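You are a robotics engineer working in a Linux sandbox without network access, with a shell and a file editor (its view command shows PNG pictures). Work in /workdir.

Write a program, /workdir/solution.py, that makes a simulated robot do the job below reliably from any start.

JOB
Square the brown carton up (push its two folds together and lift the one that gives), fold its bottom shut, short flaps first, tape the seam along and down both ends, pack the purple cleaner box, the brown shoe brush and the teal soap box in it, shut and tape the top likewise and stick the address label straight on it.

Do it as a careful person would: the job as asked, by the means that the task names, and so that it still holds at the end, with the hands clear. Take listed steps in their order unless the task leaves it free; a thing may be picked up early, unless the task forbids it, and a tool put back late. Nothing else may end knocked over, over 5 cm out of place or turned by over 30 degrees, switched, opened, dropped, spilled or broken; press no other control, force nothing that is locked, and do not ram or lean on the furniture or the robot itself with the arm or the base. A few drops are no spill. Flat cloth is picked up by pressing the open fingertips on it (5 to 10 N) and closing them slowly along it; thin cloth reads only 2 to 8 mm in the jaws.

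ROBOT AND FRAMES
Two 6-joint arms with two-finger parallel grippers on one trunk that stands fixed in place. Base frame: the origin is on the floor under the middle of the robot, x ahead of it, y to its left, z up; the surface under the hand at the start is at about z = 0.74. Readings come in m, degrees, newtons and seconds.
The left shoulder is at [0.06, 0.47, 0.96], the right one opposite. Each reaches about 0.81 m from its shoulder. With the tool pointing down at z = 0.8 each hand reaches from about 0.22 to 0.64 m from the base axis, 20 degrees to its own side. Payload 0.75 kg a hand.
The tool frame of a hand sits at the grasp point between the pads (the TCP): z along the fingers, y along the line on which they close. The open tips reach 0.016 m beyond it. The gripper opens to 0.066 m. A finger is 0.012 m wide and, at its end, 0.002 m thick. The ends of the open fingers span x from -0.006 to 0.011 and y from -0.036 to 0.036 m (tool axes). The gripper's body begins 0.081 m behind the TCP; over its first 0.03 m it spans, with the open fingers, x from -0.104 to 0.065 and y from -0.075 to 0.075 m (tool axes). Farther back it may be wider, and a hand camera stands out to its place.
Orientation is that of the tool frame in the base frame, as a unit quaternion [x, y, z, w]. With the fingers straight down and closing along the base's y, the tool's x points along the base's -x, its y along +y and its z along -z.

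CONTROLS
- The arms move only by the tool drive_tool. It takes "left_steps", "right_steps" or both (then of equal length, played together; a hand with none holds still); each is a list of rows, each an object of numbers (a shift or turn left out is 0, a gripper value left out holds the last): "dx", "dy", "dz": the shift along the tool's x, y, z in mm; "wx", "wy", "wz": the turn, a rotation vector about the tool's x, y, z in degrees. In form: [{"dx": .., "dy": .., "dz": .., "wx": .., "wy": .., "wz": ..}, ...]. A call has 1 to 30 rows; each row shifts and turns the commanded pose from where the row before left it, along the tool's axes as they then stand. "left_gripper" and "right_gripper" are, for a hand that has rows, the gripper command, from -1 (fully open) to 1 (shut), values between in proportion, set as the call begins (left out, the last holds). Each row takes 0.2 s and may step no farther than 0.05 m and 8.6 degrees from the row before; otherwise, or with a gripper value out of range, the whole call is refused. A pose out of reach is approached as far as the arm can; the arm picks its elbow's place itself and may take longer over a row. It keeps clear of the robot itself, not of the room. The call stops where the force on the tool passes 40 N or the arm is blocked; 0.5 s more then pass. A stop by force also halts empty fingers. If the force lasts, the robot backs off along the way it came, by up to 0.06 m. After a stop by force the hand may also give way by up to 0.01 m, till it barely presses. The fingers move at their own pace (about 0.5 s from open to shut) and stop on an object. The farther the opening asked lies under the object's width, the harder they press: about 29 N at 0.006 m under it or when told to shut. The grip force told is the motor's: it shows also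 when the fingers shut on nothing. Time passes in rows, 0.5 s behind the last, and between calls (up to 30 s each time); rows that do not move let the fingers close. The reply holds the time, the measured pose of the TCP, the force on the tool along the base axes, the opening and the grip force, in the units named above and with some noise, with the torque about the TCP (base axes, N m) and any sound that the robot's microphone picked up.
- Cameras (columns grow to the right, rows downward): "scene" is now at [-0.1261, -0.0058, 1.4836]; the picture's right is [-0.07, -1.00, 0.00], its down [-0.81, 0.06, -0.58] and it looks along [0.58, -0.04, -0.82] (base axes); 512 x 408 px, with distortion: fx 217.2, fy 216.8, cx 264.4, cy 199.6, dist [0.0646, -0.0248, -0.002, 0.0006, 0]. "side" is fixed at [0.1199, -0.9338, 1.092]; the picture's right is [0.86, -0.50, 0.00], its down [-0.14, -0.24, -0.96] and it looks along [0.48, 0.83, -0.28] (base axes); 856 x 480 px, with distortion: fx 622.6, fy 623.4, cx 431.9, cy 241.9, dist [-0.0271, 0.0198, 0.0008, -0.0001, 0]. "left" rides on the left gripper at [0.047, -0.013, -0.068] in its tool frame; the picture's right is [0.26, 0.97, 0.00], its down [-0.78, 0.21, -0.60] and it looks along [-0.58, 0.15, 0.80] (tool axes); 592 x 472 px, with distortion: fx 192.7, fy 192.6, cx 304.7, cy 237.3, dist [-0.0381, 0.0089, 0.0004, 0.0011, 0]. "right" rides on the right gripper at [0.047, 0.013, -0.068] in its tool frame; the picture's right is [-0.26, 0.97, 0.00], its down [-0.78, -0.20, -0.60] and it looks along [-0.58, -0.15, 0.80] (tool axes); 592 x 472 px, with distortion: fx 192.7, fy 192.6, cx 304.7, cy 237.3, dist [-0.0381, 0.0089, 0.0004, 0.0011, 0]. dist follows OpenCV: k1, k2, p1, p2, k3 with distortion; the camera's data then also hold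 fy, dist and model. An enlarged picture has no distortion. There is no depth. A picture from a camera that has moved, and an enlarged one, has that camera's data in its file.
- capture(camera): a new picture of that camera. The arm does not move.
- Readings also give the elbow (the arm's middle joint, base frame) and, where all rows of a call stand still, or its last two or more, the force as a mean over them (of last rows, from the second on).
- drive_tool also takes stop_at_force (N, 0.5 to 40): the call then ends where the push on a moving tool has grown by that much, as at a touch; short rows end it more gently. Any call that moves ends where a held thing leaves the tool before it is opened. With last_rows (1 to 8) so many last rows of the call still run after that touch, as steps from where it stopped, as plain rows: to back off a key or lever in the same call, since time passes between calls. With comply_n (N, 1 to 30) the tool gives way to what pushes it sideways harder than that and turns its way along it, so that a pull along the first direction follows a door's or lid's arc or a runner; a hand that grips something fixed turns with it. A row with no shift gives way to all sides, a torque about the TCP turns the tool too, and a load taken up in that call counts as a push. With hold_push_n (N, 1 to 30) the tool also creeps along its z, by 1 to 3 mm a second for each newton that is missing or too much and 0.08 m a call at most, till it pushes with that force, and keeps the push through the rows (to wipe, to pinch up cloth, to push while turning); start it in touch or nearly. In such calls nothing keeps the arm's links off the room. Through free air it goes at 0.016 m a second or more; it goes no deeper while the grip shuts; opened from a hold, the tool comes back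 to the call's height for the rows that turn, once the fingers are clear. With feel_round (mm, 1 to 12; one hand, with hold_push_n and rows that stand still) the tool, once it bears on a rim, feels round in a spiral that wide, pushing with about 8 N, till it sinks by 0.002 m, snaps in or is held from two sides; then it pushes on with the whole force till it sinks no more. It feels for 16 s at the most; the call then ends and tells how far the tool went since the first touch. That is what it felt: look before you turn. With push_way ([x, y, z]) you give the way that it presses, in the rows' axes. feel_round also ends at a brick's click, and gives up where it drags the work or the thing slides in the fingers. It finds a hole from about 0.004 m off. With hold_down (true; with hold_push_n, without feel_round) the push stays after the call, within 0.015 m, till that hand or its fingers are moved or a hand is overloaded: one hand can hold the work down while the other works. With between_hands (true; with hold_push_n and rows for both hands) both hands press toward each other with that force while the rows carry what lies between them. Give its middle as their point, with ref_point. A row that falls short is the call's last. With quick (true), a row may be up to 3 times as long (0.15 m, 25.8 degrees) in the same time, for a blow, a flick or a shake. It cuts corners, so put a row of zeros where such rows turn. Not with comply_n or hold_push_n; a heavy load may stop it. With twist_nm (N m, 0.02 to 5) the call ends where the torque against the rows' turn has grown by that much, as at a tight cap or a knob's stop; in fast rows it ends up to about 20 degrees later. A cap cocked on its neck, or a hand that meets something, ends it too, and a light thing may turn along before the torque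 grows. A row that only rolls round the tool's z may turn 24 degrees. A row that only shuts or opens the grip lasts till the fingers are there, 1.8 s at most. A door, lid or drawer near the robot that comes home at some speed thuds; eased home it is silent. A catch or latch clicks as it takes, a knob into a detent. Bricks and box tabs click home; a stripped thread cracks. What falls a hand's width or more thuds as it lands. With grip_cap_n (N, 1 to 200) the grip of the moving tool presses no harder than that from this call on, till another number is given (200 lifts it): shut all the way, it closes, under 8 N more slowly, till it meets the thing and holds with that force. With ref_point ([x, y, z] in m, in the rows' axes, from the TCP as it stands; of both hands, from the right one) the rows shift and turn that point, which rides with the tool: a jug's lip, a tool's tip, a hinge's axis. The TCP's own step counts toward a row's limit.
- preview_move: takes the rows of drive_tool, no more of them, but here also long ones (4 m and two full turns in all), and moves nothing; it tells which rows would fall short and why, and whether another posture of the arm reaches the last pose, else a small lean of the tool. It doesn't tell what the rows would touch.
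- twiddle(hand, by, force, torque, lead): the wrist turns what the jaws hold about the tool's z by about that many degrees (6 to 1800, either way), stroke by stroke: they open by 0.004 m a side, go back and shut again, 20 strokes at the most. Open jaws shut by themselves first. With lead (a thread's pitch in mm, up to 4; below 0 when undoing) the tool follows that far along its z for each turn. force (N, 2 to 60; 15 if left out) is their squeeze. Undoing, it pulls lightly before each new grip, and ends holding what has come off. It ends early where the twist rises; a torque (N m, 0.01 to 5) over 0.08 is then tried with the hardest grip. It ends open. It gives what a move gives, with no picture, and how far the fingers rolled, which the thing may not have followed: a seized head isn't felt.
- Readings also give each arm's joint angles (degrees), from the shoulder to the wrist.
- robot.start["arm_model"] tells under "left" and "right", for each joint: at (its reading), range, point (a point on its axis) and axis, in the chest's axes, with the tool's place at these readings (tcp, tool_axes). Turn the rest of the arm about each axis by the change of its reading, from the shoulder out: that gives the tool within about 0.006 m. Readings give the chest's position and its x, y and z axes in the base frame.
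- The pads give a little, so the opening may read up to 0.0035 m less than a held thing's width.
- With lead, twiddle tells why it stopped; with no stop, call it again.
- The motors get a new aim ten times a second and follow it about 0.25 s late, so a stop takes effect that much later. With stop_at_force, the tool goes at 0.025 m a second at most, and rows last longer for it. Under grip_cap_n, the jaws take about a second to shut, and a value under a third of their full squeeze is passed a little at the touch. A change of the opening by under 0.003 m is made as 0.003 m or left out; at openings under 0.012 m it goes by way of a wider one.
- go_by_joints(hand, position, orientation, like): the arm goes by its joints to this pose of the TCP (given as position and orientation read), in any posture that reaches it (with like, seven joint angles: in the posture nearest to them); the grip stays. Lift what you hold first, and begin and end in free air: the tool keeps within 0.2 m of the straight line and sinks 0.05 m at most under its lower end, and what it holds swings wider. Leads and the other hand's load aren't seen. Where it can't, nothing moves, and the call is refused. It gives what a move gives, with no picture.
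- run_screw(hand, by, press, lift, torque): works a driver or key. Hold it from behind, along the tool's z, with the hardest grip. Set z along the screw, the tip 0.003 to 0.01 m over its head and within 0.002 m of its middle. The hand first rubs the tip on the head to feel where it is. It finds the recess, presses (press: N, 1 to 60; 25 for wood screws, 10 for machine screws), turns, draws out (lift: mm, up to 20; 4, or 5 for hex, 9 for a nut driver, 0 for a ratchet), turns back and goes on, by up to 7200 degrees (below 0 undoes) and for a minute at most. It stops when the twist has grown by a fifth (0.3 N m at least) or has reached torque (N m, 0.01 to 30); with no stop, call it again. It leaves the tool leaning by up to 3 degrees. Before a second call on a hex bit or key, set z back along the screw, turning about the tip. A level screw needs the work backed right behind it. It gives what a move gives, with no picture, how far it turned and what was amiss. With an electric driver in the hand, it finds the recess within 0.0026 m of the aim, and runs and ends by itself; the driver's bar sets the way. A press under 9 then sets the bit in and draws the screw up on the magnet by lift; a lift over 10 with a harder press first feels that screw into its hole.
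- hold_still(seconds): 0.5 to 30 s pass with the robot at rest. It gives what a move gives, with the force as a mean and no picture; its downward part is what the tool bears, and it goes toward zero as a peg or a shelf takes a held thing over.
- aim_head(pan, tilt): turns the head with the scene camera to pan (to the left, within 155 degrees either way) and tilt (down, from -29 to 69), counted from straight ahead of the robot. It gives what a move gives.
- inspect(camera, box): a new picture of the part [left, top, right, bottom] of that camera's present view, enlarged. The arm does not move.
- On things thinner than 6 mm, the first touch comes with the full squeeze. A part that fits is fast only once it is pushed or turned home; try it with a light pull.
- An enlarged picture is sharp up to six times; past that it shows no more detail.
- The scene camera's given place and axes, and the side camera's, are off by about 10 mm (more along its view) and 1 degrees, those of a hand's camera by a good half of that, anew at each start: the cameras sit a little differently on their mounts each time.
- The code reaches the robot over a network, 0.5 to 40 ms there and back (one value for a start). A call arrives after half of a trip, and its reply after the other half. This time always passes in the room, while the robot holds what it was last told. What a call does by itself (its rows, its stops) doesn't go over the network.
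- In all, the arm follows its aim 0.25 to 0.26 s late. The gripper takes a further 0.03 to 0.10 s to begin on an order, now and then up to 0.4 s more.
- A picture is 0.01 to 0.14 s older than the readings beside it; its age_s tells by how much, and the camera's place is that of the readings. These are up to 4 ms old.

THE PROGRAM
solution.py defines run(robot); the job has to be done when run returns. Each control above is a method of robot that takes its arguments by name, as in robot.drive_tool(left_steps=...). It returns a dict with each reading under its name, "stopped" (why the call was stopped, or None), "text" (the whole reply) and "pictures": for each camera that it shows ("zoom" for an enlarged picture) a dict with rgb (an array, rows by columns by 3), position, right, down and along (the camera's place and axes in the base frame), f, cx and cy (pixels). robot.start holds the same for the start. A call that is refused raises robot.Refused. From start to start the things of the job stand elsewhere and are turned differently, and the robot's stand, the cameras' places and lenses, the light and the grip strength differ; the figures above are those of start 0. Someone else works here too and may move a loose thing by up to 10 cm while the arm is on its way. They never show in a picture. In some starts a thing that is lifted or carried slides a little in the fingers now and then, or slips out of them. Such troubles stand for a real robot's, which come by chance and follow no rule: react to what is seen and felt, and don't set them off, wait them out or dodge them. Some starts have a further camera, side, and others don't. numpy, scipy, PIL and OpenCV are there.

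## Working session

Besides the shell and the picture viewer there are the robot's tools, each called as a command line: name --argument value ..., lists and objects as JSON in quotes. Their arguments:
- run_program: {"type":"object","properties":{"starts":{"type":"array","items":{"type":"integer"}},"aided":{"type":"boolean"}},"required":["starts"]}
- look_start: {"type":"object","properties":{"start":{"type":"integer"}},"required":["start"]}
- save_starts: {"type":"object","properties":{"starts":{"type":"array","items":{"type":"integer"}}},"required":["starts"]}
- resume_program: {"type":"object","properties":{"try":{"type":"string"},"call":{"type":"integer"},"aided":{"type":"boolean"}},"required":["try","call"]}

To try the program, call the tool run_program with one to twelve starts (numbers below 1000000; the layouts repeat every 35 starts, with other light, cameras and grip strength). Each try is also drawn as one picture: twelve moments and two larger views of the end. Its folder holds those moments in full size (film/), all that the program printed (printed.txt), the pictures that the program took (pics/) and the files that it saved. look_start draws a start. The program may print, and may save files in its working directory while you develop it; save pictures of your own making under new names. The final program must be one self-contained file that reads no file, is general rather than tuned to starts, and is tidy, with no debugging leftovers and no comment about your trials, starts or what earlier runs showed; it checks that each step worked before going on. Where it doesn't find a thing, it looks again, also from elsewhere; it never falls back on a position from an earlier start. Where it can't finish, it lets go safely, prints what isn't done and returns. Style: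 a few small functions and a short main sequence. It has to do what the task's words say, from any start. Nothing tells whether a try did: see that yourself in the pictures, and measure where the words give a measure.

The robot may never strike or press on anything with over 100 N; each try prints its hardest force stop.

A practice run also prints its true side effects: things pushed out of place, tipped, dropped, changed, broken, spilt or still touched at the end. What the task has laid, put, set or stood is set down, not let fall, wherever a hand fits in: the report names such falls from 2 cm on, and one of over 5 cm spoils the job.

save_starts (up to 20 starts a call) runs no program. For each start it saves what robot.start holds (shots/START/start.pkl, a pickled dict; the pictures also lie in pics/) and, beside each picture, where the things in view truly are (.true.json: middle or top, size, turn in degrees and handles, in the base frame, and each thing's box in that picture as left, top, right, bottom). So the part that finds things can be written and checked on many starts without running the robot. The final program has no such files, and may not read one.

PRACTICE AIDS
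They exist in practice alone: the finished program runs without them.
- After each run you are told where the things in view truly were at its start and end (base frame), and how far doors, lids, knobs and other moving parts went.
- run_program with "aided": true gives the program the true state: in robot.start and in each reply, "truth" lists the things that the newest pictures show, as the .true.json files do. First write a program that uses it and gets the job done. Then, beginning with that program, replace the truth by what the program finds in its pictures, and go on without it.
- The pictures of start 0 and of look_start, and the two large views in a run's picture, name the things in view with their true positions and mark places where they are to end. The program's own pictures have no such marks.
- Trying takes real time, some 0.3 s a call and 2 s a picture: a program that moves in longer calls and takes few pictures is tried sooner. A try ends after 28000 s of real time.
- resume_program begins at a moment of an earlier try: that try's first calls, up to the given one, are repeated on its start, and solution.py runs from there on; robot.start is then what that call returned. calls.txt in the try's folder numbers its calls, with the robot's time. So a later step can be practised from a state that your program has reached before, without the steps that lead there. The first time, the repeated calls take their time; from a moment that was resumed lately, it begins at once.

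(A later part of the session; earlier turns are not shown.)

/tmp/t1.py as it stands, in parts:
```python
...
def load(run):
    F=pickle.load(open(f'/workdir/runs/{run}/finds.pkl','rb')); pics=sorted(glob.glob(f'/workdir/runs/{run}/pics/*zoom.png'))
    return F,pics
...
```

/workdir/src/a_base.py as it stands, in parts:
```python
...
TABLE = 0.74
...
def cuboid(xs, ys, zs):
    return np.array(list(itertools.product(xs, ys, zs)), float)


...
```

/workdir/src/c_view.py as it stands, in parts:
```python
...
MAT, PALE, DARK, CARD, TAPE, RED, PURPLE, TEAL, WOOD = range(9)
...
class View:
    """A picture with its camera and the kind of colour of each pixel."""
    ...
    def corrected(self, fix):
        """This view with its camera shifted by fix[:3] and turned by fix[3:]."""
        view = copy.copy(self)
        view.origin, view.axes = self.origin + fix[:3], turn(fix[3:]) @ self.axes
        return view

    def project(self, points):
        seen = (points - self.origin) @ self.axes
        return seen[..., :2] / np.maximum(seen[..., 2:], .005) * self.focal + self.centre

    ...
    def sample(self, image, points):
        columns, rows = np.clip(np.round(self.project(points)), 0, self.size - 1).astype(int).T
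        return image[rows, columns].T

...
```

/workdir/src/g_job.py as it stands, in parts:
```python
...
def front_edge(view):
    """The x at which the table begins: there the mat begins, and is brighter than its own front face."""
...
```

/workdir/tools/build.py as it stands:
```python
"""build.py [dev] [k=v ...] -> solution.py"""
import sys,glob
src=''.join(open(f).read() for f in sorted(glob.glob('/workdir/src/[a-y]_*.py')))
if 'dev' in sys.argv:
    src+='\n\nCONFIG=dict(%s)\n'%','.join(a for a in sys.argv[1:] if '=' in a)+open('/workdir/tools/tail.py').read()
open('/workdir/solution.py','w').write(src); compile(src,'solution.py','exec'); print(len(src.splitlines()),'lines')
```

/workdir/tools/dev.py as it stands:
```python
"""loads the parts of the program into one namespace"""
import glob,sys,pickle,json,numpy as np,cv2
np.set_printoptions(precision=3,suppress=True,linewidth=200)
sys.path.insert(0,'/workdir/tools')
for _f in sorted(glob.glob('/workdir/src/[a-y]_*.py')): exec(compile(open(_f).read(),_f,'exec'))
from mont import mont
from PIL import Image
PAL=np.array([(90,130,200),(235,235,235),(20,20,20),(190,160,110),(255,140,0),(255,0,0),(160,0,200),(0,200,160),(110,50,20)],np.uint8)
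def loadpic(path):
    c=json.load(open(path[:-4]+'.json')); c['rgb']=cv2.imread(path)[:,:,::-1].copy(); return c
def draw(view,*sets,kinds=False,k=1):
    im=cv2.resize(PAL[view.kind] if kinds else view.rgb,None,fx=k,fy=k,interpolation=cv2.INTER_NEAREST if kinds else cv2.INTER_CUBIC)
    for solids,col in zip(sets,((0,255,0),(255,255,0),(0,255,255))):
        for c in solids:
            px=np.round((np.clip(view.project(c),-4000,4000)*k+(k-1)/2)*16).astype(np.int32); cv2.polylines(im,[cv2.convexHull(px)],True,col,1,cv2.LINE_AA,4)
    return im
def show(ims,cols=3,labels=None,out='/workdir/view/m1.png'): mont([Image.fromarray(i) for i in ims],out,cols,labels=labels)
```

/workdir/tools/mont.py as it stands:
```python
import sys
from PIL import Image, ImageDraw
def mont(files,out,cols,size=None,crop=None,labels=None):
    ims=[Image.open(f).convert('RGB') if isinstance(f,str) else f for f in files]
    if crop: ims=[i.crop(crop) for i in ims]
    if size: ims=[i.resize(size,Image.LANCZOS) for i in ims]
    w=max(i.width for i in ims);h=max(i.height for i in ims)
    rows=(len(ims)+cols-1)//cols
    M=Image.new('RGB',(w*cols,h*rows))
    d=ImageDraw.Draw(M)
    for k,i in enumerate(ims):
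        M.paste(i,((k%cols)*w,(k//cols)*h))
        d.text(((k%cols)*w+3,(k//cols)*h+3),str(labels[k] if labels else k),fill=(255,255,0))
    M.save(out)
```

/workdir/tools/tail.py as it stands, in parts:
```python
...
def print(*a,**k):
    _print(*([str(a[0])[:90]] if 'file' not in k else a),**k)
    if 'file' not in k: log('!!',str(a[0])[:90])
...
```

```bash
cd /workdir; cat src/b_robot.py
```

```text
# ------------------------------------------------------------------ the arms

SHOULDER = {LEFT: vec(.06, .47, .96), RIGHT: vec(.06, -.47, .96)}
UPPER_ARM, FOREARM, HAND, KINK = .3059, .3, .2, 11.2
LIMITS = np.array([(-175, 175), (-104, 70), (2, 178), (-175, 175), (-105, 126), (-175, 175)])
PLAY = vec(.22, .75, .42, .31, .36, .3)     # friction keeps each joint this far behind its aim
STIFFNESS = vec(250, 265, 227, 25, 37, 25)  # N m per radian
FINGERTIP, OPEN = vec(.003, 0, .016), .066
DOWN = np.diag([-1.0, 1.0, -1.0])
REST = {LEFT: (vec(.28, .50, 1.05), DOWN), RIGHT: (vec(.28, -.55, 1.05), DOWN)}
READY = {LEFT: (vec(.28, .28, 1.04), DOWN), RIGHT: (vec(.28, -.36, 1.04), DOWN)}


def forward(hand, q):
    s = -SIDE[hand]
    upper, fore = rot_z(s * q[0]) @ rot_y(q[1] + KINK), rot_z(s * q[0]) @ rot_y(q[1] + q[2])
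    R = fore @ rot_z(s * q[3]) @ rot_y(q[4]) @ rot_z(s * q[5])
    return SHOULDER[hand] + upper[:, 2] * UPPER_ARM + fore[:, 2] * FOREARM + R[:, 2] * HAND, R


def place_of(hand, q, point):
    p, R = forward(hand, q)
    return p + R @ point


def to_wrist(hand, pose):
    return pose[0] - pose[1][:, 2] * HAND - SHOULDER[hand]


def inverse(hand, pose, near=None, flipped=False):
    """The joint angles for a pose, or None out of reach. Near, if given, decides on the wrist's posture."""
    d, s = to_wrist(hand, pose), -SIDE[hand]
    span = np.linalg.norm(d)
    if not .1 < span < UPPER_ARM + FOREARM - .002:
        return None
    pan, dip = np.degrees([math.atan2(d[1], d[0]), math.acos(d[2] / span)])
    upper = dip - math.degrees(math.acos((UPPER_ARM ** 2 + span ** 2 - FOREARM ** 2) / (2 * UPPER_ARM * span)))
    fore = dip + math.degrees(math.acos((FOREARM ** 2 + span ** 2 - UPPER_ARM ** 2) / (2 * FOREARM * span)))
    M = (rot_z(pan) @ rot_y(fore)).T @ pose[1]
    wrist = np.degrees([s * math.atan2(M[1, 2], M[0, 2]), math.acos(np.clip(M[2, 2], -1, 1)),
                        s * math.atan2(M[2, 1], -M[2, 0])])
    q = vec(s * pan, upper - KINK, fore - upper + KINK, *wrist)
    postures = q, wrap(q * vec(1, 1, 1, 1, -1, 1) + vec(0, 0, 0, 180, 0, 180))
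    if near is None:
        return postures[flipped]
    return min((near + wrap(k - near) for k in postures), key=lambda k: np.abs(k - near).sum())


def room(q):
    """How far the joints are from their ends."""
    return -99.0 if q is None else float(np.minimum(q - LIMITS[:, 0], LIMITS[:, 1] - q).min())


def off_body(pose):
    """How much nearer the hand could come to the robot's own platform, or the wrist to its column."""
    x, _, z = pose[0] - pose[1][:, 2] * .12
    return min(math.hypot(max(x - .17, 0), max(z - .83, 0)) - .09, pose[0][0] - pose[1][0, 2] * HAND + .15)


def reachable(hand, pose):
    """Whether the arm gets there with room to spare."""
    q = inverse(hand, pose)
    return off_body(pose) > 0 and room(q) > 5 and q[4] > 15 and np.linalg.norm(to_wrist(hand, pose)) < .594


def spare_reach(hand, pose):
    """Roughly how much farther the arm could go before it is stretched or a joint is at its end."""
    return min(.6 - np.linalg.norm(to_wrist(hand, pose)), room(inverse(hand, pose)) / 400)


def by_tip(point, R):
    return point - R @ FINGERTIP, R


def leaning(hand, pose, span=.588):
    """The pose, with the wrist leant toward the shoulder about the fingertips as far as the reach calls for."""
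    tip = pose[0] + pose[1] @ FINGERTIP
    for _ in range(50):
        d = to_wrist(hand, pose)
        if np.linalg.norm(d) < span:
            break
        pose = by_tip(tip, turn(unit(np.cross(pose[1][:, 2], d))) @ pose[1])
    return pose


def rolled_within(hand, pose, least, most):
    """The pose, turned about the fingers no more than it takes to keep the last joint between these angles."""
    q, middle = inverse(hand, pose), (least + most) / 2
    return pose if q is None else forward(hand, np.r_[q[:5], np.clip(middle + wrap(q[5] - middle), least, most)])


def raised(waypoint, by):
    """A waypoint that much higher, or shifted by that vector; the hands lean if they have to."""
    return {hand: leaning(hand, shifted(pose, by if np.ndim(by) else UP * by)) for hand, pose in waypoint.items()}


def at_least(waypoint, z):
    """A waypoint with the hands that are lower raised to this height."""
    return {hand: leaning(hand, shifted(pose, UP * max(0, z - pose[0][2]))) for hand, pose in waypoint.items()}


def backed(waypoint, by):
    """A waypoint drawn back along the fingers."""
    return {hand: leaning(hand, shifted(pose, -pose[1][:, 2] * by)) for hand, pose in waypoint.items()}


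def pushing(waypoint, force, point=FINGERTIP):
    """The waypoint at which the soft joints make the hands push with this force at this point of the tool."""
    def beyond(hand, pose):
        q = inverse(hand, pose)
        if q is None:
            return pose
        levers = np.degrees([place_of(hand, q + nudge, point) - place_of(hand, q, point) for nudge in np.eye(6)])
        return forward(hand, q + np.degrees(levers @ force / STIFFNESS))

    return {hand: beyond(hand, pose) for hand, pose in waypoint.items()}


def rows_between(a, b, step, angle):
    distance, rotation = np.linalg.norm(b[0] - a[0]), np.linalg.norm(turn_of(a[1].T @ b[1]))
    return max(1, math.ceil(max(distance / step, rotation / angle) - 1e-6))


class Arm:
    """Where one arm is meant to be, and what is known of its errors."""

    def __init__(self, hand, reply):
        self.hand = hand
        self.offset = np.zeros(6)           # true joint angles minus those read
        self.start_from(reply)

    def reading(self, reply):
        return np.delete(reply[f"{self.hand}_joint angles"], 2)

    def start_from(self, reply):
        self.joints = self.reading(reply) + self.offset
        self.way, self.bias = np.zeros(6), np.zeros(6)
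        self.command = forward(self.hand, self.reading(reply))

    def aim(self, q):
        """The command that brings the arm to these joint angles in spite of its weight and friction."""
        upper, fore = sin(q[1] + KINK), sin(q[1] + q[2])
        hand = fore * cos(q[4]) + cos(q[1] + q[2]) * cos(q[3]) * sin(q[4])
        sag = vec(0, 1.17 * upper + .68 * fore + .16 * hand, .32 * fore + .13 * hand, 0, 0, 0)
        play = PLAY + vec(0, .39 * abs(sag[1]), 0, 0, 0, 0)
        return forward(self.hand, q - self.offset + self.bias + play * self.way - sag)

    def aims(self, path):
        """The commands for a path of joint angles; the first one only takes up the play."""
        commands = []
        for q in path:
            self.way = np.where(np.abs(q - self.joints) > .02, np.sign(q - self.joints), self.way)
            commands += [self.aim(q)] if commands else [self.aim(self.joints), self.aim(q)]
            self.joints = q
        return commands

    def correct(self, error):
        """Pushes on the joints that fell short, and turns gently back those that went too far."""
        back = (error * self.way <= 0) & (np.abs(error) > .15)
        self.bias = np.clip(self.bias + np.where(back, .3, 1) * error, -3, 3)
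        self.way = np.where(back, .5 * np.sign(error), self.way)

    def row(self, pose):
        p, R = self.command
        self.command = pose
        step = np.r_[R.T @ (pose[0] - p) * 1000, turn_of(R.T @ pose[1])]
        return dict(zip(("dx", "dy", "dz", "wx", "wy", "wz"), step.tolist()))


class Rig:
    """Moves the hands to true poses. A waypoint is a dict with a pose for one hand or for each."""

    def __init__(self, robot):
        self.robot, self.reply, self.heard = robot, robot.start, []
        self.arms = {hand: Arm(hand, robot.start) for hand in SIDE}
        self.taken = {}                     # the least width of what each hand took last

    def joints(self, hand):
        return self.arms[hand].reading(self.reply) + self.arms[hand].offset

    def pose(self, hand):
        return forward(hand, self.joints(hand))

    def goal(self, hand):
        return forward(hand, self.arms[hand].joints)

    def poses(self):
        return {hand: self.pose(hand) for hand in SIDE}

    def lag(self, hand):
        """How far something keeps the hand from its goal."""
        return np.linalg.norm(self.pose(hand)[0] - self.goal(hand)[0])

    def width(self, hand):
        return self.reply[f"{hand}_gripper_width"]

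    def holds(self):
        return any(self.width(hand) > least for hand, least in self.taken.items())

    def wait(self, seconds):
        self.reply = self.robot.hold_still(seconds=seconds)

    def grip(self, widths, **how):
        """Sets the opening of the jaws; 0 shuts them."""
        self.play({hand: [self.arms[hand].command] * 3 for hand in widths}, widths, **how)

    def take(self, hands, least, most, force=200):
        """Shuts the jaws and checks that they hold something of about the right width."""
        self.grip(dict.fromkeys(hands, 0), grip_cap_n=force)
        self.taken = dict.fromkeys(hands, least)
        if not all(least < self.width(hand) < most for hand in hands):
            raise Failed("the jaws did not close on the thing")

    def move(self, *waypoints, step=.04, jaws=None, settle=False):
        """Moves along straight lines, by this step at most in each row."""
        paths = {hand: [self.arms[hand].joints] for waypoint in waypoints for hand in waypoint}
        for waypoint in waypoints:
            starts = {hand: forward(hand, path[-1]) for hand, path in paths.items()}
            rows = max(rows_between(starts[hand], pose, step, 7.5) for hand, pose in waypoint.items())
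            for row, (hand, path) in itertools.product(range(rows), paths.items()):
                q = inverse(hand, blend(starts[hand], waypoint.get(hand, starts[hand]), (row + 1) / rows), path[-1])
                if room(q) < 1:
                    raise Failed(f"the {hand} arm does not reach")
                path.append(q)
        self.follow(paths, jaws, settle)

    def swing(self, waypoint, point=np.zeros(3), jaws=None, settle=False, flipped=False):
        """Turns the wrist joints evenly to a pose, while a point in the tool's frame goes straight there."""
        ends = {hand: inverse(hand, pose, flipped=flipped) for hand, pose in waypoint.items()}
        for hand, q in ends.items():
            if room(q) < 1:
                raise Failed(f"the {hand} arm does not reach")
            self.arms[hand].bias *= .5
        rows = max(max(math.ceil(np.abs(q - self.arms[hand].joints).max() / 7),
                       rows_between(self.goal(hand), waypoint[hand], .04, 7.5)) for hand, q in ends.items())
        self.follow({hand: straightened(hand, np.linspace(self.arms[hand].joints, q, rows + 1), point)
                     for hand, q in ends.items()}, jaws, settle)

    def draw_in(self, hand, up):
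        """Raises an arm, then bends it if it is stretched: the friction of both at once would read as a collision."""
        path, R = [self.arms[hand].joints], self.goal(hand)[1]
        bend = max(0, 75 - path[0][2])
        for by in (vec(0, -120 * up - .6 * bend, -.5, 0, 0, 0), vec(0, .5, bend, 0, 0, 0)):
            for q in np.linspace(path[-1], path[-1] + by, 2 + int(np.abs(by).max() / 2))[1:]:
                p, axes = forward(hand, q)
                path.append(inverse(hand, (p + (R - axes)[:, 2] * HAND, R), path[-1]))
        self.follow({hand: path}, None, False)

    def touch(self, waypoint):
        """Lowers the hands in small steps till they are held up; returns how far above these poses that is."""
        def heights():
            return {hand: self.pose(hand)[0][2] - pose[0][2] for hand, pose in waypoint.items()}

        self.move(raised(waypoint, .008), step=.015)
        free = waypoint
        for height in np.arange(.004, -.021, -.004):
            before = heights()
            self.move(raised(free, height))
            now = heights()
            free = {hand: free[hand] for hand in free if now[hand] < max(before[hand] - .0015, height + .002)}
            if not free:
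                return now
        raise Failed("the fingertips feel nothing")

    def follow(self, paths, jaws, settle):
        self.play({hand: self.arms[hand].aims(path[1:]) for hand, path in paths.items()}, jaws)
        for hand in paths:                  # the arm may have flipped its wrist on the way
            q = inverse(hand, self.goal(hand), self.joints(hand))
            self.arms[hand].joints = self.arms[hand].joints if q is None else q
        for _ in range(2 if settle else 0):
            off = [hand for hand in paths if self.lag(hand) > .002]
            for arm in map(self.arms.get, off):
                arm.correct(arm.joints - self.joints(arm.hand))
            if off:
                self.play({hand: [self.arms[hand].aim(self.arms[hand].joints)] for hand in off})

    def play(self, commands, jaws=None, **how):
        """Sends commanded poses as rows, in as many calls as they need."""
        jaws = jaws or {}
        count = max(map(len, commands.values()))
        commands = {hand: [self.arms[hand].command] * count for hand in jaws} | commands
        rows, last = [], {hand: self.arms[hand].command for hand in commands}
        for poses in zip(*commands.values()):
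            poses = dict(zip(commands, poses))
            parts = max(rows_between(last[hand], pose, .049, 8.5) for hand, pose in poses.items())
            rows += [{h: blend(last[h], pose, (i + 1) / parts) for h, pose in poses.items()} for i in range(parts)]
            last = poses
        grippers = {f"{hand}_gripper": 1 - 2 * min(width / OPEN, 1) for hand, width in jaws.items()}
        for first in range(0, len(rows), 30):
            steps = {f"{h}_steps": [self.arms[h].row(row[h]) for row in rows[first:first + 30]] for h in commands}
            self.reply = self.robot.drive_tool(**steps, **grippers, **how)
            self.heard += re.findall(r"\b(rip|snap)\b", self.reply["text"])
            trouble = self.reply["stopped"] or "out of reach" in self.reply["text"] and "a pose is out of reach"
            if trouble:
                for hand in SIDE if self.reply["stopped"] else commands:
                    self.arms[hand].start_from(self.reply)
                raise (Failed if "left the tool" in trouble else Stopped)(trouble)

    def jump(self, hand, pose, flipped=False):
        """Goes by the joints through free air; this also clears any drift of the commanded pose."""
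        arm = self.arms[hand]
        q = inverse(hand, pose, flipped=flipped)
        p, R = forward(hand, q - arm.offset)
        self.reply = self.robot.go_by_joints(hand=hand, position=p.tolist(), like=np.insert(q, 2, 0).tolist(),
                                             orientation=Rotation.from_matrix(R).as_quat().tolist())
        arm.start_from(self.reply)
        if self.reply["stopped"]:
            raise Failed(self.reply["stopped"])
        arm.joints, arm.command = q, (p, R)


def straightened(hand, path, point):
    """A path of joint angles on which a point in the tool's frame goes straight, unless that stretches the arm."""
    line = np.linspace(place_of(hand, path[0], point), place_of(hand, path[-1], point), len(path))
    least_bend = min(KINK + 52, path[0][2], path[-1][2])
    for q, target in zip(path[1:-1], line[1:-1]):
        for joints in (3, 3, 3, 2):
            here = place_of(hand, q, point)
            J = np.column_stack([place_of(hand, q + nudge, point) - here for nudge in np.eye(6)[:joints]])
            q[:joints] += np.linalg.solve(J.T @ J + 2e-7 * np.eye(joints), J.T @ (target - here))
            q[2] = max(q[2], least_bend)
    return path
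```

View /workdir/runs/108_start2140/film.png

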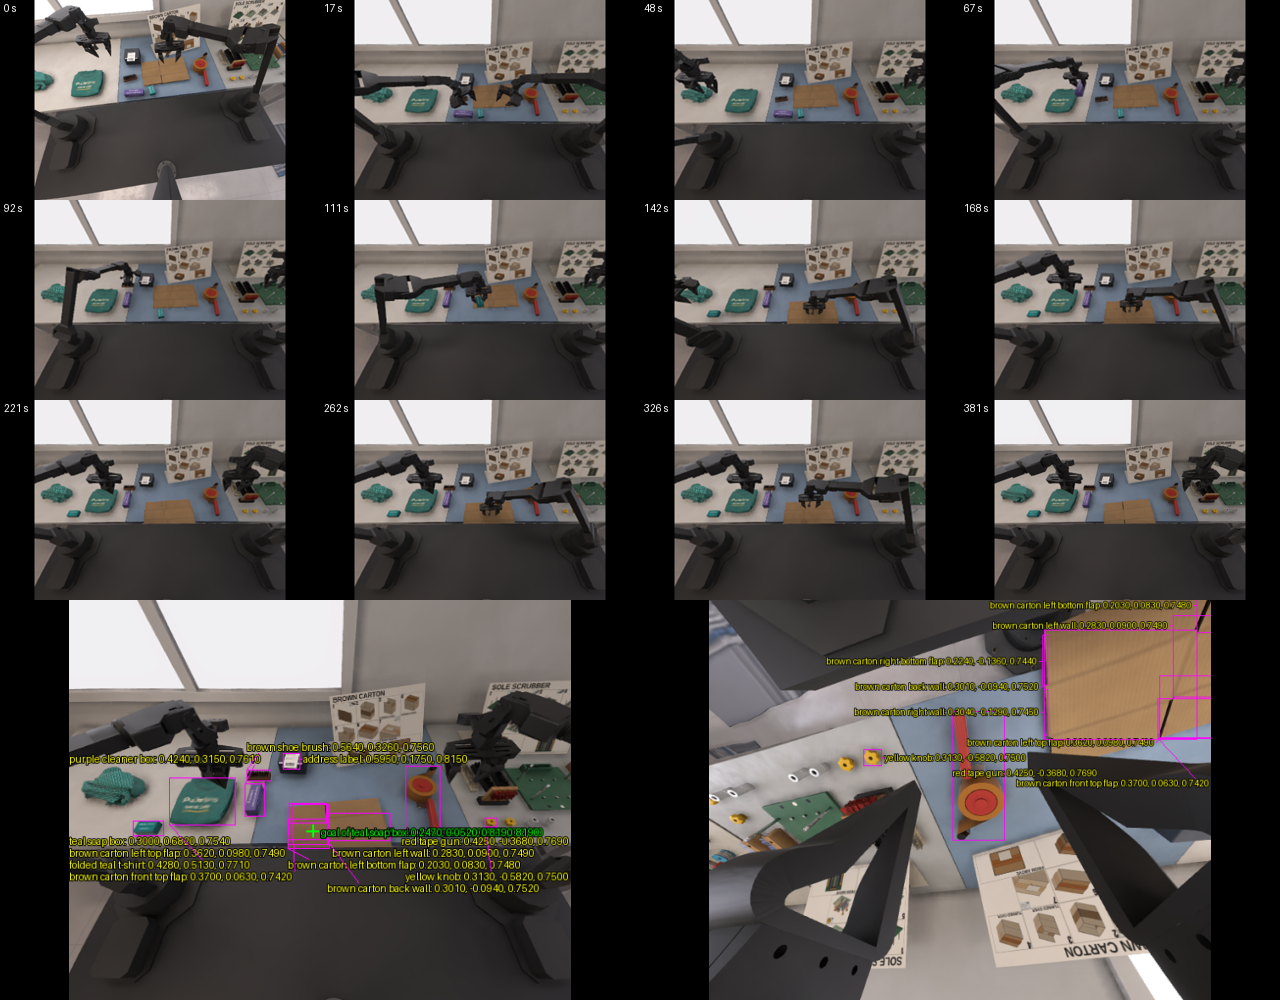

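```bash
cd /workdir; for d in runs/*_start*; do s=${d##*start}; if [ $((s % 35)) -eq 5 ] && [ -f $d/log.txt ]; then echo "$d: $(grep -c '!! square_up' $d/log.txt) $(grep 'square_up:6 carton' $d/log.txt | head -1 | cut -c1-70) $(grep 'square_up:12' $d/log.txt | head -1 | cut -c30-120)"; fi; done; sed -n 165,260p runs/108_start2140/log.txt | grep "square_up:1[26]\|find\|!!" | cut -c1-160
```

```text
runs/070_start5: 0  
runs/071_start5: 4      find pic162 square_up:6 carton (0.352 0.029 -90) err[-6 -4  0] |  
runs/072_start5: 0  
runs/073_start5: 0      find pic148 square_up:6 carton (0.344 0.025 -85) err[-5 -5  0] |  
runs/074_start5: 0      find pic106 square_up:6 carton (0.338 0.025 -84) err[-4 -4  0] |  
runs/077_start5: 0  
runs/078_start5: 0      find pic53 square_up:6 carton (0.343 0.027 -89) err[-5 -5  0] | c 
runs/081_start5: 0      find pic52 square_up:6 carton (0.344 0.025 -89) err[-4 -4  0] | c 
runs/084_start5: 0      find pic37 square_up:6 carton (0.338 0.025 -84) err[-6 -4  0] | c 
runs/097_start2000: 0      find pic38 square_up:6 carton (0.343 0.028 -89) 0.1s     d17 L[3 5 0] w0 F12 R[ 3 -8 -1] w66 F12 
runs/108_start2140: 6      find pic38 square_up:6 carton (0.291 0.021 -90) 0.1s     d17 L[ 2  0 -1] w0 F4 R[  4 -29 -61] w66 F1 stopped in row 8 (right hand):  at 40 N
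     find pic52 square_up:3 carton (0.285 0.049 -89) 0.6s
     find pic53 slide_flat:4 carton (0.284 0.049 -89) 0.1s
     find pic54 slide_flat:8 carton (0.284 0.050 -89) 0.1s
     find pic55 slide_flat:4 carton (0.283 0.030 -90) 0.1s
     find pic56 square_up:6 carton (0.283 0.030 -90) 0.1s
 209  281.7 square_up:12         d17 L[5 4 4] w0 F10 R[  3 -19 -16] w66 F29 
!! square_up: the folds do not give
     find pic57 square_up:3 carton (0.299 0.069 -87) 0.2s
     find pic58 slide_flat:4 carton (0.298 0.070 -88) 0.1s
     find pic59 slide_flat:8 carton (0.298 0.070 -88) 0.1s
     find pic60 slide_flat:4 carton (0.286 0.029 -90) 0.1s
     find pic61 square_up:6 carton (0.286 0.030 -90) 0.1s
 237  315.8 square_up:12         d17 L[4 3 5] w0 F10 R[  2 -19 -17] w66 F26 
!! square_up: the folds do not give
     find pic62 square_up:3 carton (0.287 0.049 -90) shear3 0.1s
     find pic63 slide_flat:4 carton (0.288 0.049 -90) 0.1s
     find pic64 slide_flat:8 carton (0.288 0.049 -90) 0.1s
     find pic65 slide_flat:4 carton (0.283 0.028 -90) 0.1s
     find pic66 square_up:6 carton (0.283 0.028 -90) 0.1s
 264  348.7 square_up:12         d17 L[5 6 1] w0 F9 R[  4 -14 -11] w66 F23 
 265  355.2 square_up:16         d30 L[  0 -13  -8] w0 F10 R[  0 -34  28] w66 F14 
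 266  356.8 square_up:16         d5  L[0 1 1] w0 F10 R[ 0  0 -1] w66 F16 
     find pic69 square_up:20 carton (0.287 0.051 -85) 1.2s
!! square_up: the carton is not square
!! Not done: square the carton up; stand it on its top flaps; fold the short bottom flaps; tu
```

```bash
cd /workdir; sed -n 15,23p runs/108_start2140/log.txt | cut -c1-200; cat tools/lay.py; cat tools/v.py | head -40; ls runs/108_start2140/pics | head -40; grep -n "class View" -A45 src/c_view.py
```

```text
== 1 survey after call 35 t=40.6 real 44
  36   47.6 survey:2             d29 L[-2 -2 -3] w66 F11 R[-1  0 -1] w66 F11 
     find pic21 survey:5 label (0.597 0.167 -5) 0.1s
     find pic22 survey:6 cleaner box (0.289 0.163 86) 0.1s
     find pic23 survey:6 shoe brush (0.439 0.196 -82) 0.1s
     find pic24 survey:6 soap box (0.298 0.037 10) 0.1s
     find pic26 find_gun:1 tape gun (0.422 -0.374 -7) 0.1s
     find pic27 survey:10 carton (0.475 -0.008 -89) 0.2s
== 2 clear_table after call 46 t=47.6 real 60
"""job states before turn_over, one for each layout that was run"""
from dev import *
import types
def unpack_state(o):
    if isinstance(o,tuple) and len(o)==3 and isinstance(o[0],str) and o[0]=='T': return globals()[o[1]](**o[2])
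    if isinstance(o,dict): return {k:unpack_state(v) for k,v in o.items()}
    return o
def jobs(number=7):
    out={}
    for d in sorted(glob.glob('/workdir/runs/08[56]_*')+glob.glob('/workdir/runs/09[3-9]_*')):
        try: x=[k for k in pickle.load(open(d+'/states.pkl','rb')) if k['number']==number][0]
        except (IndexError,FileNotFoundError): continue
        job=Job.__new__(Job); vars(job).update(unpack_state(x['job']))
        job.eyes=types.SimpleNamespace(clutter=x['eyes'][3] if len(x['eyes'])>3 else job.clutter-UP*.04); out[int(d.split('start')[1])%35]=job
    return dict(sorted(out.items()))
"""v.py RUN [kind] [idx list] [cols] [scale] -> view/m1.png"""
import sys,glob; sys.path.insert(0,'/workdir/tools')
from mont import mont
from PIL import Image
run=sorted(glob.glob("/workdir/runs/*"))[-1] if sys.argv[1]=="last" else sorted(glob.glob(f"/workdir/runs/{int(sys.argv[1]):03d}_*"))[0] if sys.argv[1].isdigit() else sys.argv[1]
kind=sys.argv[2] if len(sys.argv)>2 else 'zoom'
f=sorted(glob.glob(f'{run}/film/*.png')) if kind=='film' else sorted(glob.glob(f'{run}/pics/*{kind}.png')) if not kind.startswith('/') else sorted(glob.glob(f'{run}{kind}'))
idx=eval(sys.argv[3]) if len(sys.argv)>3 and sys.argv[3]!='-' else range(len(f))
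f=[f[i] for i in idx if -len(f)<=i<len(f)]
cols=int(sys.argv[4]) if len(sys.argv)>4 else 3
sc=float(sys.argv[5]) if len(sys.argv)>5 else .7
ims=[Image.open(x).convert('RGB') for x in f]; ims=[i.resize((int(i.width*sc),int(i.height*sc)),Image.LANCZOS) for i in ims]
mont(ims,'/workdir/view/m1.png',cols,labels=[x.split('/')[-1][:-4] for x in f]); print(len(f),run)
000_left.json
000_left.png
000_right.json
000_right.png
000_scene.json
000_scene.png
000_side.json
000_side.png
002_scene.json
002_scene.png
003_right.json
003_right.png
007_right.json
007_right.png
010_zoom.json
010_zoom.png
011_zoom.json
011_zoom.png
013_zoom.json
013_zoom.png
014_zoom.json
014_zoom.png
017_zoom.json
017_zoom.png
018_zoom.json
018_zoom.png
020_zoom.json
020_zoom.png
021_zoom.json
021_zoom.png
024_zoom.json
024_zoom.png
025_zoom.json
025_zoom.png
027_zoom.json
027_zoom.png
028_zoom.json
028_zoom.png
030_zoom.json
030_zoom.png
24:class View:
25-    """A picture with its camera and the kind of colour of each pixel."""
26-
27-    def __init__(self, picture, white=vec(220, 220, 220)):
28-        self.rgb = picture["rgb"]
29-        self.origin = vec(*picture["position"])
30-        self.axes = np.column_stack([picture[k] for k in ("right", "down", "along")])
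31-        self.focal = vec(picture["f"], picture.get("fy", picture["f"]))
32-        self.centre = vec(picture["cx"], picture["cy"])
33-        self.size = vec(*self.rgb.shape[1::-1])
34-        if picture.get("dist") is not None:
35-            K = np.array([[self.focal[0], 0, self.centre[0]], [0, self.focal[1], self.centre[1]], [0, 0, 1]])
36-            self.rgb = cv2.undistort(self.rgb, K, vec(*picture["dist"]))
37-        self.white = white_of(self.rgb, white)
38-        colour = (cv2.GaussianBlur(self.rgb.astype(np.float32), (0, 0), .9) + 2) / self.white
39-        self.light = colour.mean(2)
40-        self.hue = np.log(colour[..., ::2] / colour[..., 1:2])
41-        away = [((self.hue - h) ** 2).sum(2) for h in HUES.values()]
42-        self.kind = np.array(list(HUES))[np.argmin(away, 0)]
43-        self.kind[(self.kind == WOOD) & (self.light > .45)] = CARD
44-        for kind, least in ((PALE, .52), (MAT, .34)):
45-            self.kind[(self.kind == kind) & (self.light < least)] = DARK
46-        self.kind[self.light < .08] = DARK
47-
48-    def corrected(self, fix):
49-        """This view with its camera shifted by fix[:3] and turned by fix[3:]."""
50-        view = copy.copy(self)
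51-        view.origin, view.axes = self.origin + fix[:3], turn(fix[3:]) @ self.axes
52-        return view
53-
54-    def project(self, points):
55-        seen = (points - self.origin) @ self.axes
56-        return seen[..., :2] / np.maximum(seen[..., 2:], .005) * self.focal + self.centre
57-
58-    def scale(self, point):
59-        """Pixels to the metre at this point."""
60-        return self.focal[0] / max((point - self.origin) @ self.axes[:, 2], .03)
61-
62-    def on_level(self, pixel, z):
63-        ray = self.axes @ np.append((pixel - self.centre) / self.focal, 1)
64-        return self.origin + ray * (z - self.origin[2]) / ray[2]
65-
66-    def sample(self, image, points):
67-        columns, rows = np.clip(np.round(self.project(points)), 0, self.size - 1).astype(int).T
68-        return image[rows, columns].T
69-
```

```bash
cd /workdir; cat src/e_eyes.py | sed -n 1,140p | grep -n "def look" -B2 -A22; grep -n "finds.pkl" -B8 -A5 tools/build.py | head -80; python - <<'E'
import pickle
f=pickle.load(open('/workdir/runs/108_start2140/finds.pkl','rb'))
print(type(f),len(f)); x=f[0]; print(type(x), x.keys() if isinstance(x,dict) else [type(k) for k in x])
s=pickle.load(open('/workdir/runs/108_start2140/states.pkl','rb'))
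print(s[2]['job']['edge'])
E
ls runs/108_start2140/pics | grep png | sed -n 20,32p
```

```text
93-        self.whole = View(self.robot.capture(camera="scene")["pictures"]["scene"])
94-
95:    def look(self, point, radius):
96-        """An enlarged picture of the surroundings of a point."""
97-        whole = self.whole
98-        half = whole.size * min(.5, radius * whole.scale(point) / whole.size[0])
99-        middle = np.clip(whole.project(point), half, whole.size - half)
100-        reply = self.robot.inspect(camera="scene", box=np.r_[middle - half, middle + half].astype(int).tolist())
101-        view = View(reply["pictures"]["zoom"], whole.white).corrected(self.fix)
102-        cluttered = view.outline(self.clutter[:, None] + cuboid((-.008, .008), (-.008, .008), (0,)))
103-        view.kind[(cluttered > 0) & (view.kind == TEAL)] = DARK         # cloth is not to be taken for the soap box
104-        return view
105-
106-    def from_hand(self, hand):
107-        view, (p, R) = View(self.robot.capture(camera=hand)["pictures"][hand], self.whole.white), self.rig.pose(hand)
108-        view.origin, view.axes = p + R @ self.mount[hand][0], R @ self.mount[hand][1]
109-        return view
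110-
111-    def views(self, thing):
112-        """Pictures that may show a thing: a close one, a wide one, and what the hands see."""
113-        radius = np.ptp(np.vstack(thing.solids()), axis=0).max() * .65 + .11
114-        yield self.look(middle_of(thing), radius)
115-        yield self.look(middle_of(thing), .55)
116-        for hand in SIDE:
117-            yield self.from_hand(hand)
<class 'list'> 44
<class 'tuple'> [<class 'int'>, <class 'tuple'>, <class 'tuple'>, <class 'numpy.ndarray'>, <class 'numpy.ndarray'>]
0.17900000000000002
030_zoom.png
031_zoom.png
034_zoom.png
035_zoom.png
039_zoom.png
040_zoom.png
043_zoom.png
044_zoom.png
045_zoom.png
046_zoom.png
047_zoom.png
048_zoom.png
049_zoom.png
```

```bash
cd /workdir/tools; cat > /tmp/edge.py <<'E'
from dev import *
import json
from PIL import Image
def view_of(d,name,fix,white):
    j=json.load(open(f'{d}/pics/{name}.json')); j['rgb']=np.array(Image.open(f'{d}/pics/{name}.png').convert('RGB'))
    return View(j,white).corrected(fix)
if __name__=='__main__':
    d='/workdir/runs/108_start2140'
    s=pickle.load(open(d+'/states.pkl','rb'))
    print([ (type(k), getattr(k,'shape',None)) for k in s[2]['eyes']])
    f=pickle.load(open(d+'/finds.pkl','rb')); print(f[0]); 
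    print(json.load(open(d+'/pics/046_zoom.json')).keys())
    print(open(d+'/calls.txt').read().split('\n')[35:47])
E
PYTHONPATH=.:$PYTHONPATH python /tmp/edge.py | cut -c1-1500; grep -n "eyes" exp.py tail.py build.py | head; sed -n 70,93p ../src/e_eyes.py
```

```text
[(<class 'numpy.ndarray'>, (6,)), (<class 'dict'>, None), (<class 'NoneType'>, None), (<class 'numpy.ndarray'>, (792, 3))]
(21, ('Label', {'x': 0.5989836832970966, 'y': 0.16662793426114847, 'yaw': -4.375, 'size': (0.09, 0.06, 0.075), 'colours': (1,), 'name': 'label'}), ('Label', {'x': 0.5967336832970966, 'y': 0.16662793426114847, 'yaw': -5.125, 'size': (0.09, 0.06, 0.075), 'colours': (1,), 'name': 'label'}), array([ 0.005,  0.002, -0.006,  0.881,  0.361, -0.629]), array([220., 220., 220.]))
dict_keys(['position', 'right', 'down', 'along', 'f', 'cx', 'cy', 'age_s'])
['36 47.6 s drive_tool', '37 47.6 s inspect', '38 47.7 s inspect', '39 47.8 s inspect', '40 47.9 s inspect', '41 48.1 s inspect', '42 48.2 s inspect', '43 48.4 s inspect', '44 48.5 s inspect', '45 48.8 s inspect', '46 49.1 s inspect', '47 49.3 s inspect']
exp.py:3:    vars(job).update(unpack_state(x['job'])); job.eyes.fix,job.eyes.mount=x['eyes'][:2]; vars(job.eyes.whole).update(X[0]['eyes'][2])
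tail.py:49:                        s.job.eyes.look(s.job.carton.at(z=.83) if 'good' not in who else rig.pose(LEFT)[0],.27); t=true_roller(s.job) if who.split(':')[0] in('far_end','near_end','tack') else None; log(f'        pic{s.pics}',carton_text(s.T)) if not t else log(f'     roller pic{s.pics} TRUE{np.round(1000*t[0]).astype(int)} {t[1]:.0f} lean{t[2]:.0f}',*re.findall(r'[fb][bt]\d+',carton_text(s.T)))
tail.py:86:    LINES.append((spy.pics,job.eyes.fix,job.eyes.whole.white,(p,R),before,vars(box),t)); pickle.dump(LINES,open('lines.pkl','wb'))
tail.py:97:            if CONFIG.get('press') and place is on_near_end: job.eyes.look(job.carton.at(z=.83),.27); t=true_roller(job)
tail.py:111:    spy=job.robot; job.eyes.look(vec(.45,-.2,TABLE),.6); k=spy.T.get('red tape gun')
tail.py:120:    box=job.carton; _fh=job.eyes.from_hand; view=_fh(LEFT); job.eyes.from_hand=lambda h:view; r=_inside(job,good); del job.eyes.from_hand
tail.py:144:        STATES.append(dict(number=number,n=spy.n,pics=spy.pics,t=spy.last['time_s'],pos=spy.last['left_position']+spy.last['right_position'],job=pack_state({k:v for k,v in vars(job).items() if k not in('robot','rig','eyes','put_back')}),
tail.py:145:                           arms={h:dict(vars(x)) for h,x in job.rig.arms.items()},eyes=(job.eyes.fix,job.eyes.mount,dict(vars(job.eyes.whole)) if not STATES else None,job.eyes.clutter)))
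tail.py:151:        if number==2: log('fix',job.eyes.fix*vec(1e3,1e3,1e3,1,1,1),*[x.offset for x in job.rig.arms.values()],job.eyes.mount[RIGHT][0],'edge',job.edge)
tail.py:165:        e=job.eyes=Eyes.__new__(Eyes); e.rig,e.robot,e.fix,e.mount=job.rig,spy,*x['eyes'][:2]; e.clutter=x['eyes'][3] if len(x['eyes'])>3 else job.clutter-UP*.04; e.whole=View.__new__(View); vars(e.whole).update(first['eyes'][2])
    rough, _ = best_shift(votes, sum(templates.values()), reach * scale)
    found = []
    for side, template in templates.items():
        shift, score = best_shift(votes, np.roll(template, rough[::-1].astype(int), (0, 1)), .007 * scale)
        if score > .8 * np.abs(template).sum():
            found.append((tips[side], view.project(pose[0] + pose[1] @ tips[side]) + rough + shift))
    return found


def mount_of(reply, hand):
    """The pose of a hand's camera in the tool's frame."""
    view, R = View(reply["pictures"][hand]), Rotation.from_quat(reply[f"{hand}_orientation"]).as_matrix()
    return R.T @ (view.origin - reply[f"{hand}_position"]), R.T @ view.axes


class Eyes:
    """The head camera, held still, and the cameras on the hands."""

    def __init__(self, rig):
        self.rig, self.robot, self.fix = rig, rig.robot, np.zeros(6)
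        self.clutter = np.zeros((0, 3))     # the points of the table that other things cover
        self.mount = {hand: mount_of(rig.robot.start, hand) for hand in SIDE}
        self.robot.aim_head(pan=0, tilt=52)
        self.whole = View(self.robot.capture(camera="scene")["pictures"]["scene"])
```

```bash
cd /workdir/tools; cat > /tmp/edge.py <<'E'
from dev import *
import json
from PIL import Image
def view_of(d,name,fix,white):
    j=json.load(open(f'{d}/pics/{name}.json')); j['rgb']=np.array(Image.open(f'{d}/pics/{name}.png').convert('RGB'))
    return View(j,white).corrected(fix)
def survey_views(d):
    f=pickle.load(open(d+'/finds.pkl','rb')); f=[k for k in f if k[1][0]=='Label'][0]
    z=sorted(x.split('/')[-1][:-4] for x in glob.glob(d+'/pics/*.png') if not x.split('/')[-1].startswith('000'))
    n=f[0]
    return [view_of(d,z[k-1],f[3],f[4]) for k in (n-3,n-2,n-1)], z[n-2]
if __name__=='__main__':
    d='/workdir/runs/108_start2140'
    v,n=survey_views(d); print(n,[front_edge(k) for k in v])
    view=v[2]
    xs=np.arange(.17,.42,.003); grid=cuboid(xs,np.arange(-.44,.06,.02),(TABLE,))
    on_mat,light=(view.sample(i,grid).reshape(len(xs),-1) for i in (view.kind==MAT,view.light))
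    for x,m,l in list(zip(xs,on_mat.mean(1),np.percentile(light,25,axis=1)))[:32]: print(f'{x:.3f} {m:.2f} {l:.2f}',end=' | ')
    im=np.hstack([view.rgb,np.dstack([(view.kind==MAT)*255]*3).astype(np.uint8)])
    for x in (.18,.23):
        for p in view.project(cuboid((x,),np.arange(-.44,.06,.02),(TABLE,))): cv2.circle(im,tuple(p.astype(int)),1,(255,0,0),-1)
    Image.fromarray(im).save('/workdir/view/m1.png')
E
PYTHONPATH=.:$PYTHONPATH python /tmp/edge.py | cut -c1-1500; grep -h "^fix\|edge " ../runs/10[0-8]_*/log.txt | sed 's/.*edge/edge/' | sort | uniq -c | head -30
```

```text
039_zoom [np.float64(0.17600000000000002), np.float64(0.17600000000000002), np.float64(0.17600000000000002)]
0.170 0.00 0.42 | 0.173 0.00 0.42 | 0.176 0.00 0.42 | 0.179 0.00 0.42 | 0.182 0.00 0.42 | 0.185 0.00 0.42 | 0.188 0.00 0.42 | 0.191 0.00 0.42 | 0.194 0.00 0.42 | 0.197 0.00 0.42 | 0.200 0.00 0.42 | 0.203 0.00 0.42 | 0.206 0.00 0.42 | 0.209 0.00 0.42 | 0.212 0.00 0.42 | 0.215 0.00 0.42 | 0.218 0.00 0.42 | 0.221 0.00 0.42 | 0.224 0.00 0.42 | 0.227 0.00 0.42 | 0.230 0.00 0.42 | 0.233 0.00 0.42 | 0.236 0.00 0.42 | 0.239 0.00 0.42 | 0.242 0.00 0.42 | 0.245 0.00 0.42 | 0.248 0.00 0.42 | 0.251 0.00 0.42 | 0.254 0.00 0.39 | 0.257 0.00 0.32 | 0.260 0.00 0.21 | 0.263 0.00 0.21 | 
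      1 edge 0.17900000000000002
      1 edge 0.23000000000000007
      4 edge 0.23300000000000007
      9 edge 0.23600000000000007
     18 edge 0.23900000000000007
      8 edge 0.24200000000000008
      8 edge 0.24500000000000008
      8 edge 0.24800000000000008
      1 edge 0.27800000000000014
      4 edge 0.28100000000000014
      1 edge 0.28400000000000014
      2 edge 0.28700000000000014
      1 edge 0.29000000000000015
      2 edge 0.29300000000000015
      1 edge 0.29600000000000015
      1 edge 0.29900000000000015
      1 edge 0.3290000000000002
      2 edge 0.3380000000000002
```

View /workdir/view/m1.png

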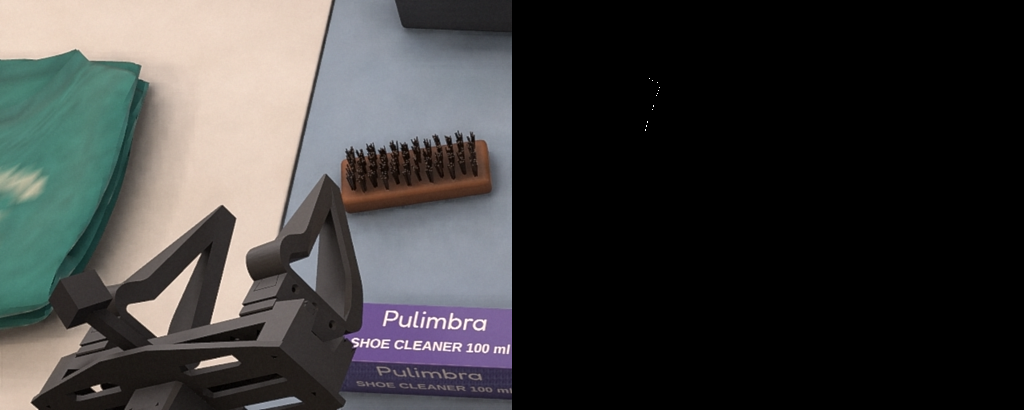

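```bash
cd /workdir/tools; sed -i 's/for k in (n-3,n-2,n-1)\], z\[n-2\]/for k in (n,n+1,n+2)], z[n+1]/' /tmp/edge.py; PYTHONPATH=.:$PYTHONPATH python /tmp/edge.py | cut -c1-1500; sed -n 1,23p ../src/c_view.py; grep -n "MAT\b" ../src/*.py | cut -c1-170
```

```text
044_zoom [np.float64(0.17600000000000002), np.float64(0.28400000000000014), np.float64(0.19100000000000003)]
0.170 0.00 0.35 | 0.173 0.00 0.35 | 0.176 0.00 0.35 | 0.179 0.00 0.35 | 0.182 0.00 0.35 | 0.185 0.00 0.35 | 0.188 0.00 0.35 | 0.191 0.00 0.34 | 0.194 0.00 0.35 | 0.197 0.00 0.35 | 0.200 0.00 0.35 | 0.203 0.00 0.34 | 0.206 0.00 0.34 | 0.209 0.00 0.34 | 0.212 0.00 0.34 | 0.215 0.00 0.34 | 0.218 0.00 0.36 | 0.221 0.00 0.37 | 0.224 0.00 0.34 | 0.227 0.00 0.32 | 0.230 0.04 0.30 | 0.233 0.20 0.29 | 0.236 0.00 0.33 | 0.239 0.00 0.70 | 0.242 0.00 0.80 | 0.245 0.00 0.81 | 0.248 0.00 0.82 | 0.251 0.00 0.82 | 0.254 0.00 0.82 | 0.257 0.00 0.83 | 0.260 0.00 0.83 | 0.263 0.00 0.83 | 


# ------------------------------------------------------------------ pictures

MAT, PALE, DARK, CARD, TAPE, RED, PURPLE, TEAL, WOOD = range(9)
HUES = {MAT: (-.15, .155), PALE: (0, .02), CARD: (.195, -.305), TAPE: (.42, -.72), RED: (1.0, -.05),
        PURPLE: (.07, .36), TEAL: (-.46, .05), WOOD: (.31, -.13)}    # log(red/green), log(blue/green)
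WHITE_OVER_MAT = vec(1.77, 1.52, 1.30)


def white_of(rgb, otherwise):
    """How a white surface shows in this picture, judged by the blue mat."""
    r, g, b = cv2.blur(rgb, (5, 5)).reshape(-1, 3).T.astype(float)
    blue = (b > r * 1.17) & (b > g * 1.03) & (g > r * 1.06) & (g < r * 1.45) & (b > 85)
    if blue.mean() < .03:
        return otherwise
    return np.median(np.stack([r, g, b], 1)[blue], 0) * WHITE_OVER_MAT


def disc(radius):
    return cv2.getStructuringElement(cv2.MORPH_ELLIPSE, (2 * max(1, round(radius)) + 1,) * 2)


../src/c_view.py:5:MAT, PALE, DARK, CARD, TAPE, RED, PURPLE, TEAL, WOOD = range(9)
../src/c_view.py:6:HUES = {MAT: (-.15, .155), PALE: (0, .02), CARD: (.195, -.305), TAPE: (.42, -.72), RED: (1.0, -.05),
../src/c_view.py:8:WHITE_OVER_MAT = vec(1.77, 1.52, 1.30)
../src/c_view.py:17:    return np.median(np.stack([r, g, b], 1)[blue], 0) * WHITE_OVER_MAT
../src/c_view.py:44:        for kind, least in ((PALE, .52), (MAT, .34)):
../src/d_things.py:20:    background = (MAT, PALE, CARD)          # colours that it is seen against
../src/d_things.py:171:    background = (MAT, CARD, DARK)
../src/d_things.py:184:    background = (MAT, PALE)
../src/e_eyes.py:142:    whole = np.maximum(red, view.votes((TAPE,), (MAT, PALE)))
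../src/g_job.py:46:    on_mat, light = (view.sample(image, grid).reshape(len(xs), -1) for image in (view.kind == MAT, view.light))
../src/g_job.py:54:    covered = cv2.morphologyEx(1 - np.isin(view.kind, (MAT, PALE)).astype(np.uint8), cv2.MORPH_OPEN, disc(3))
```

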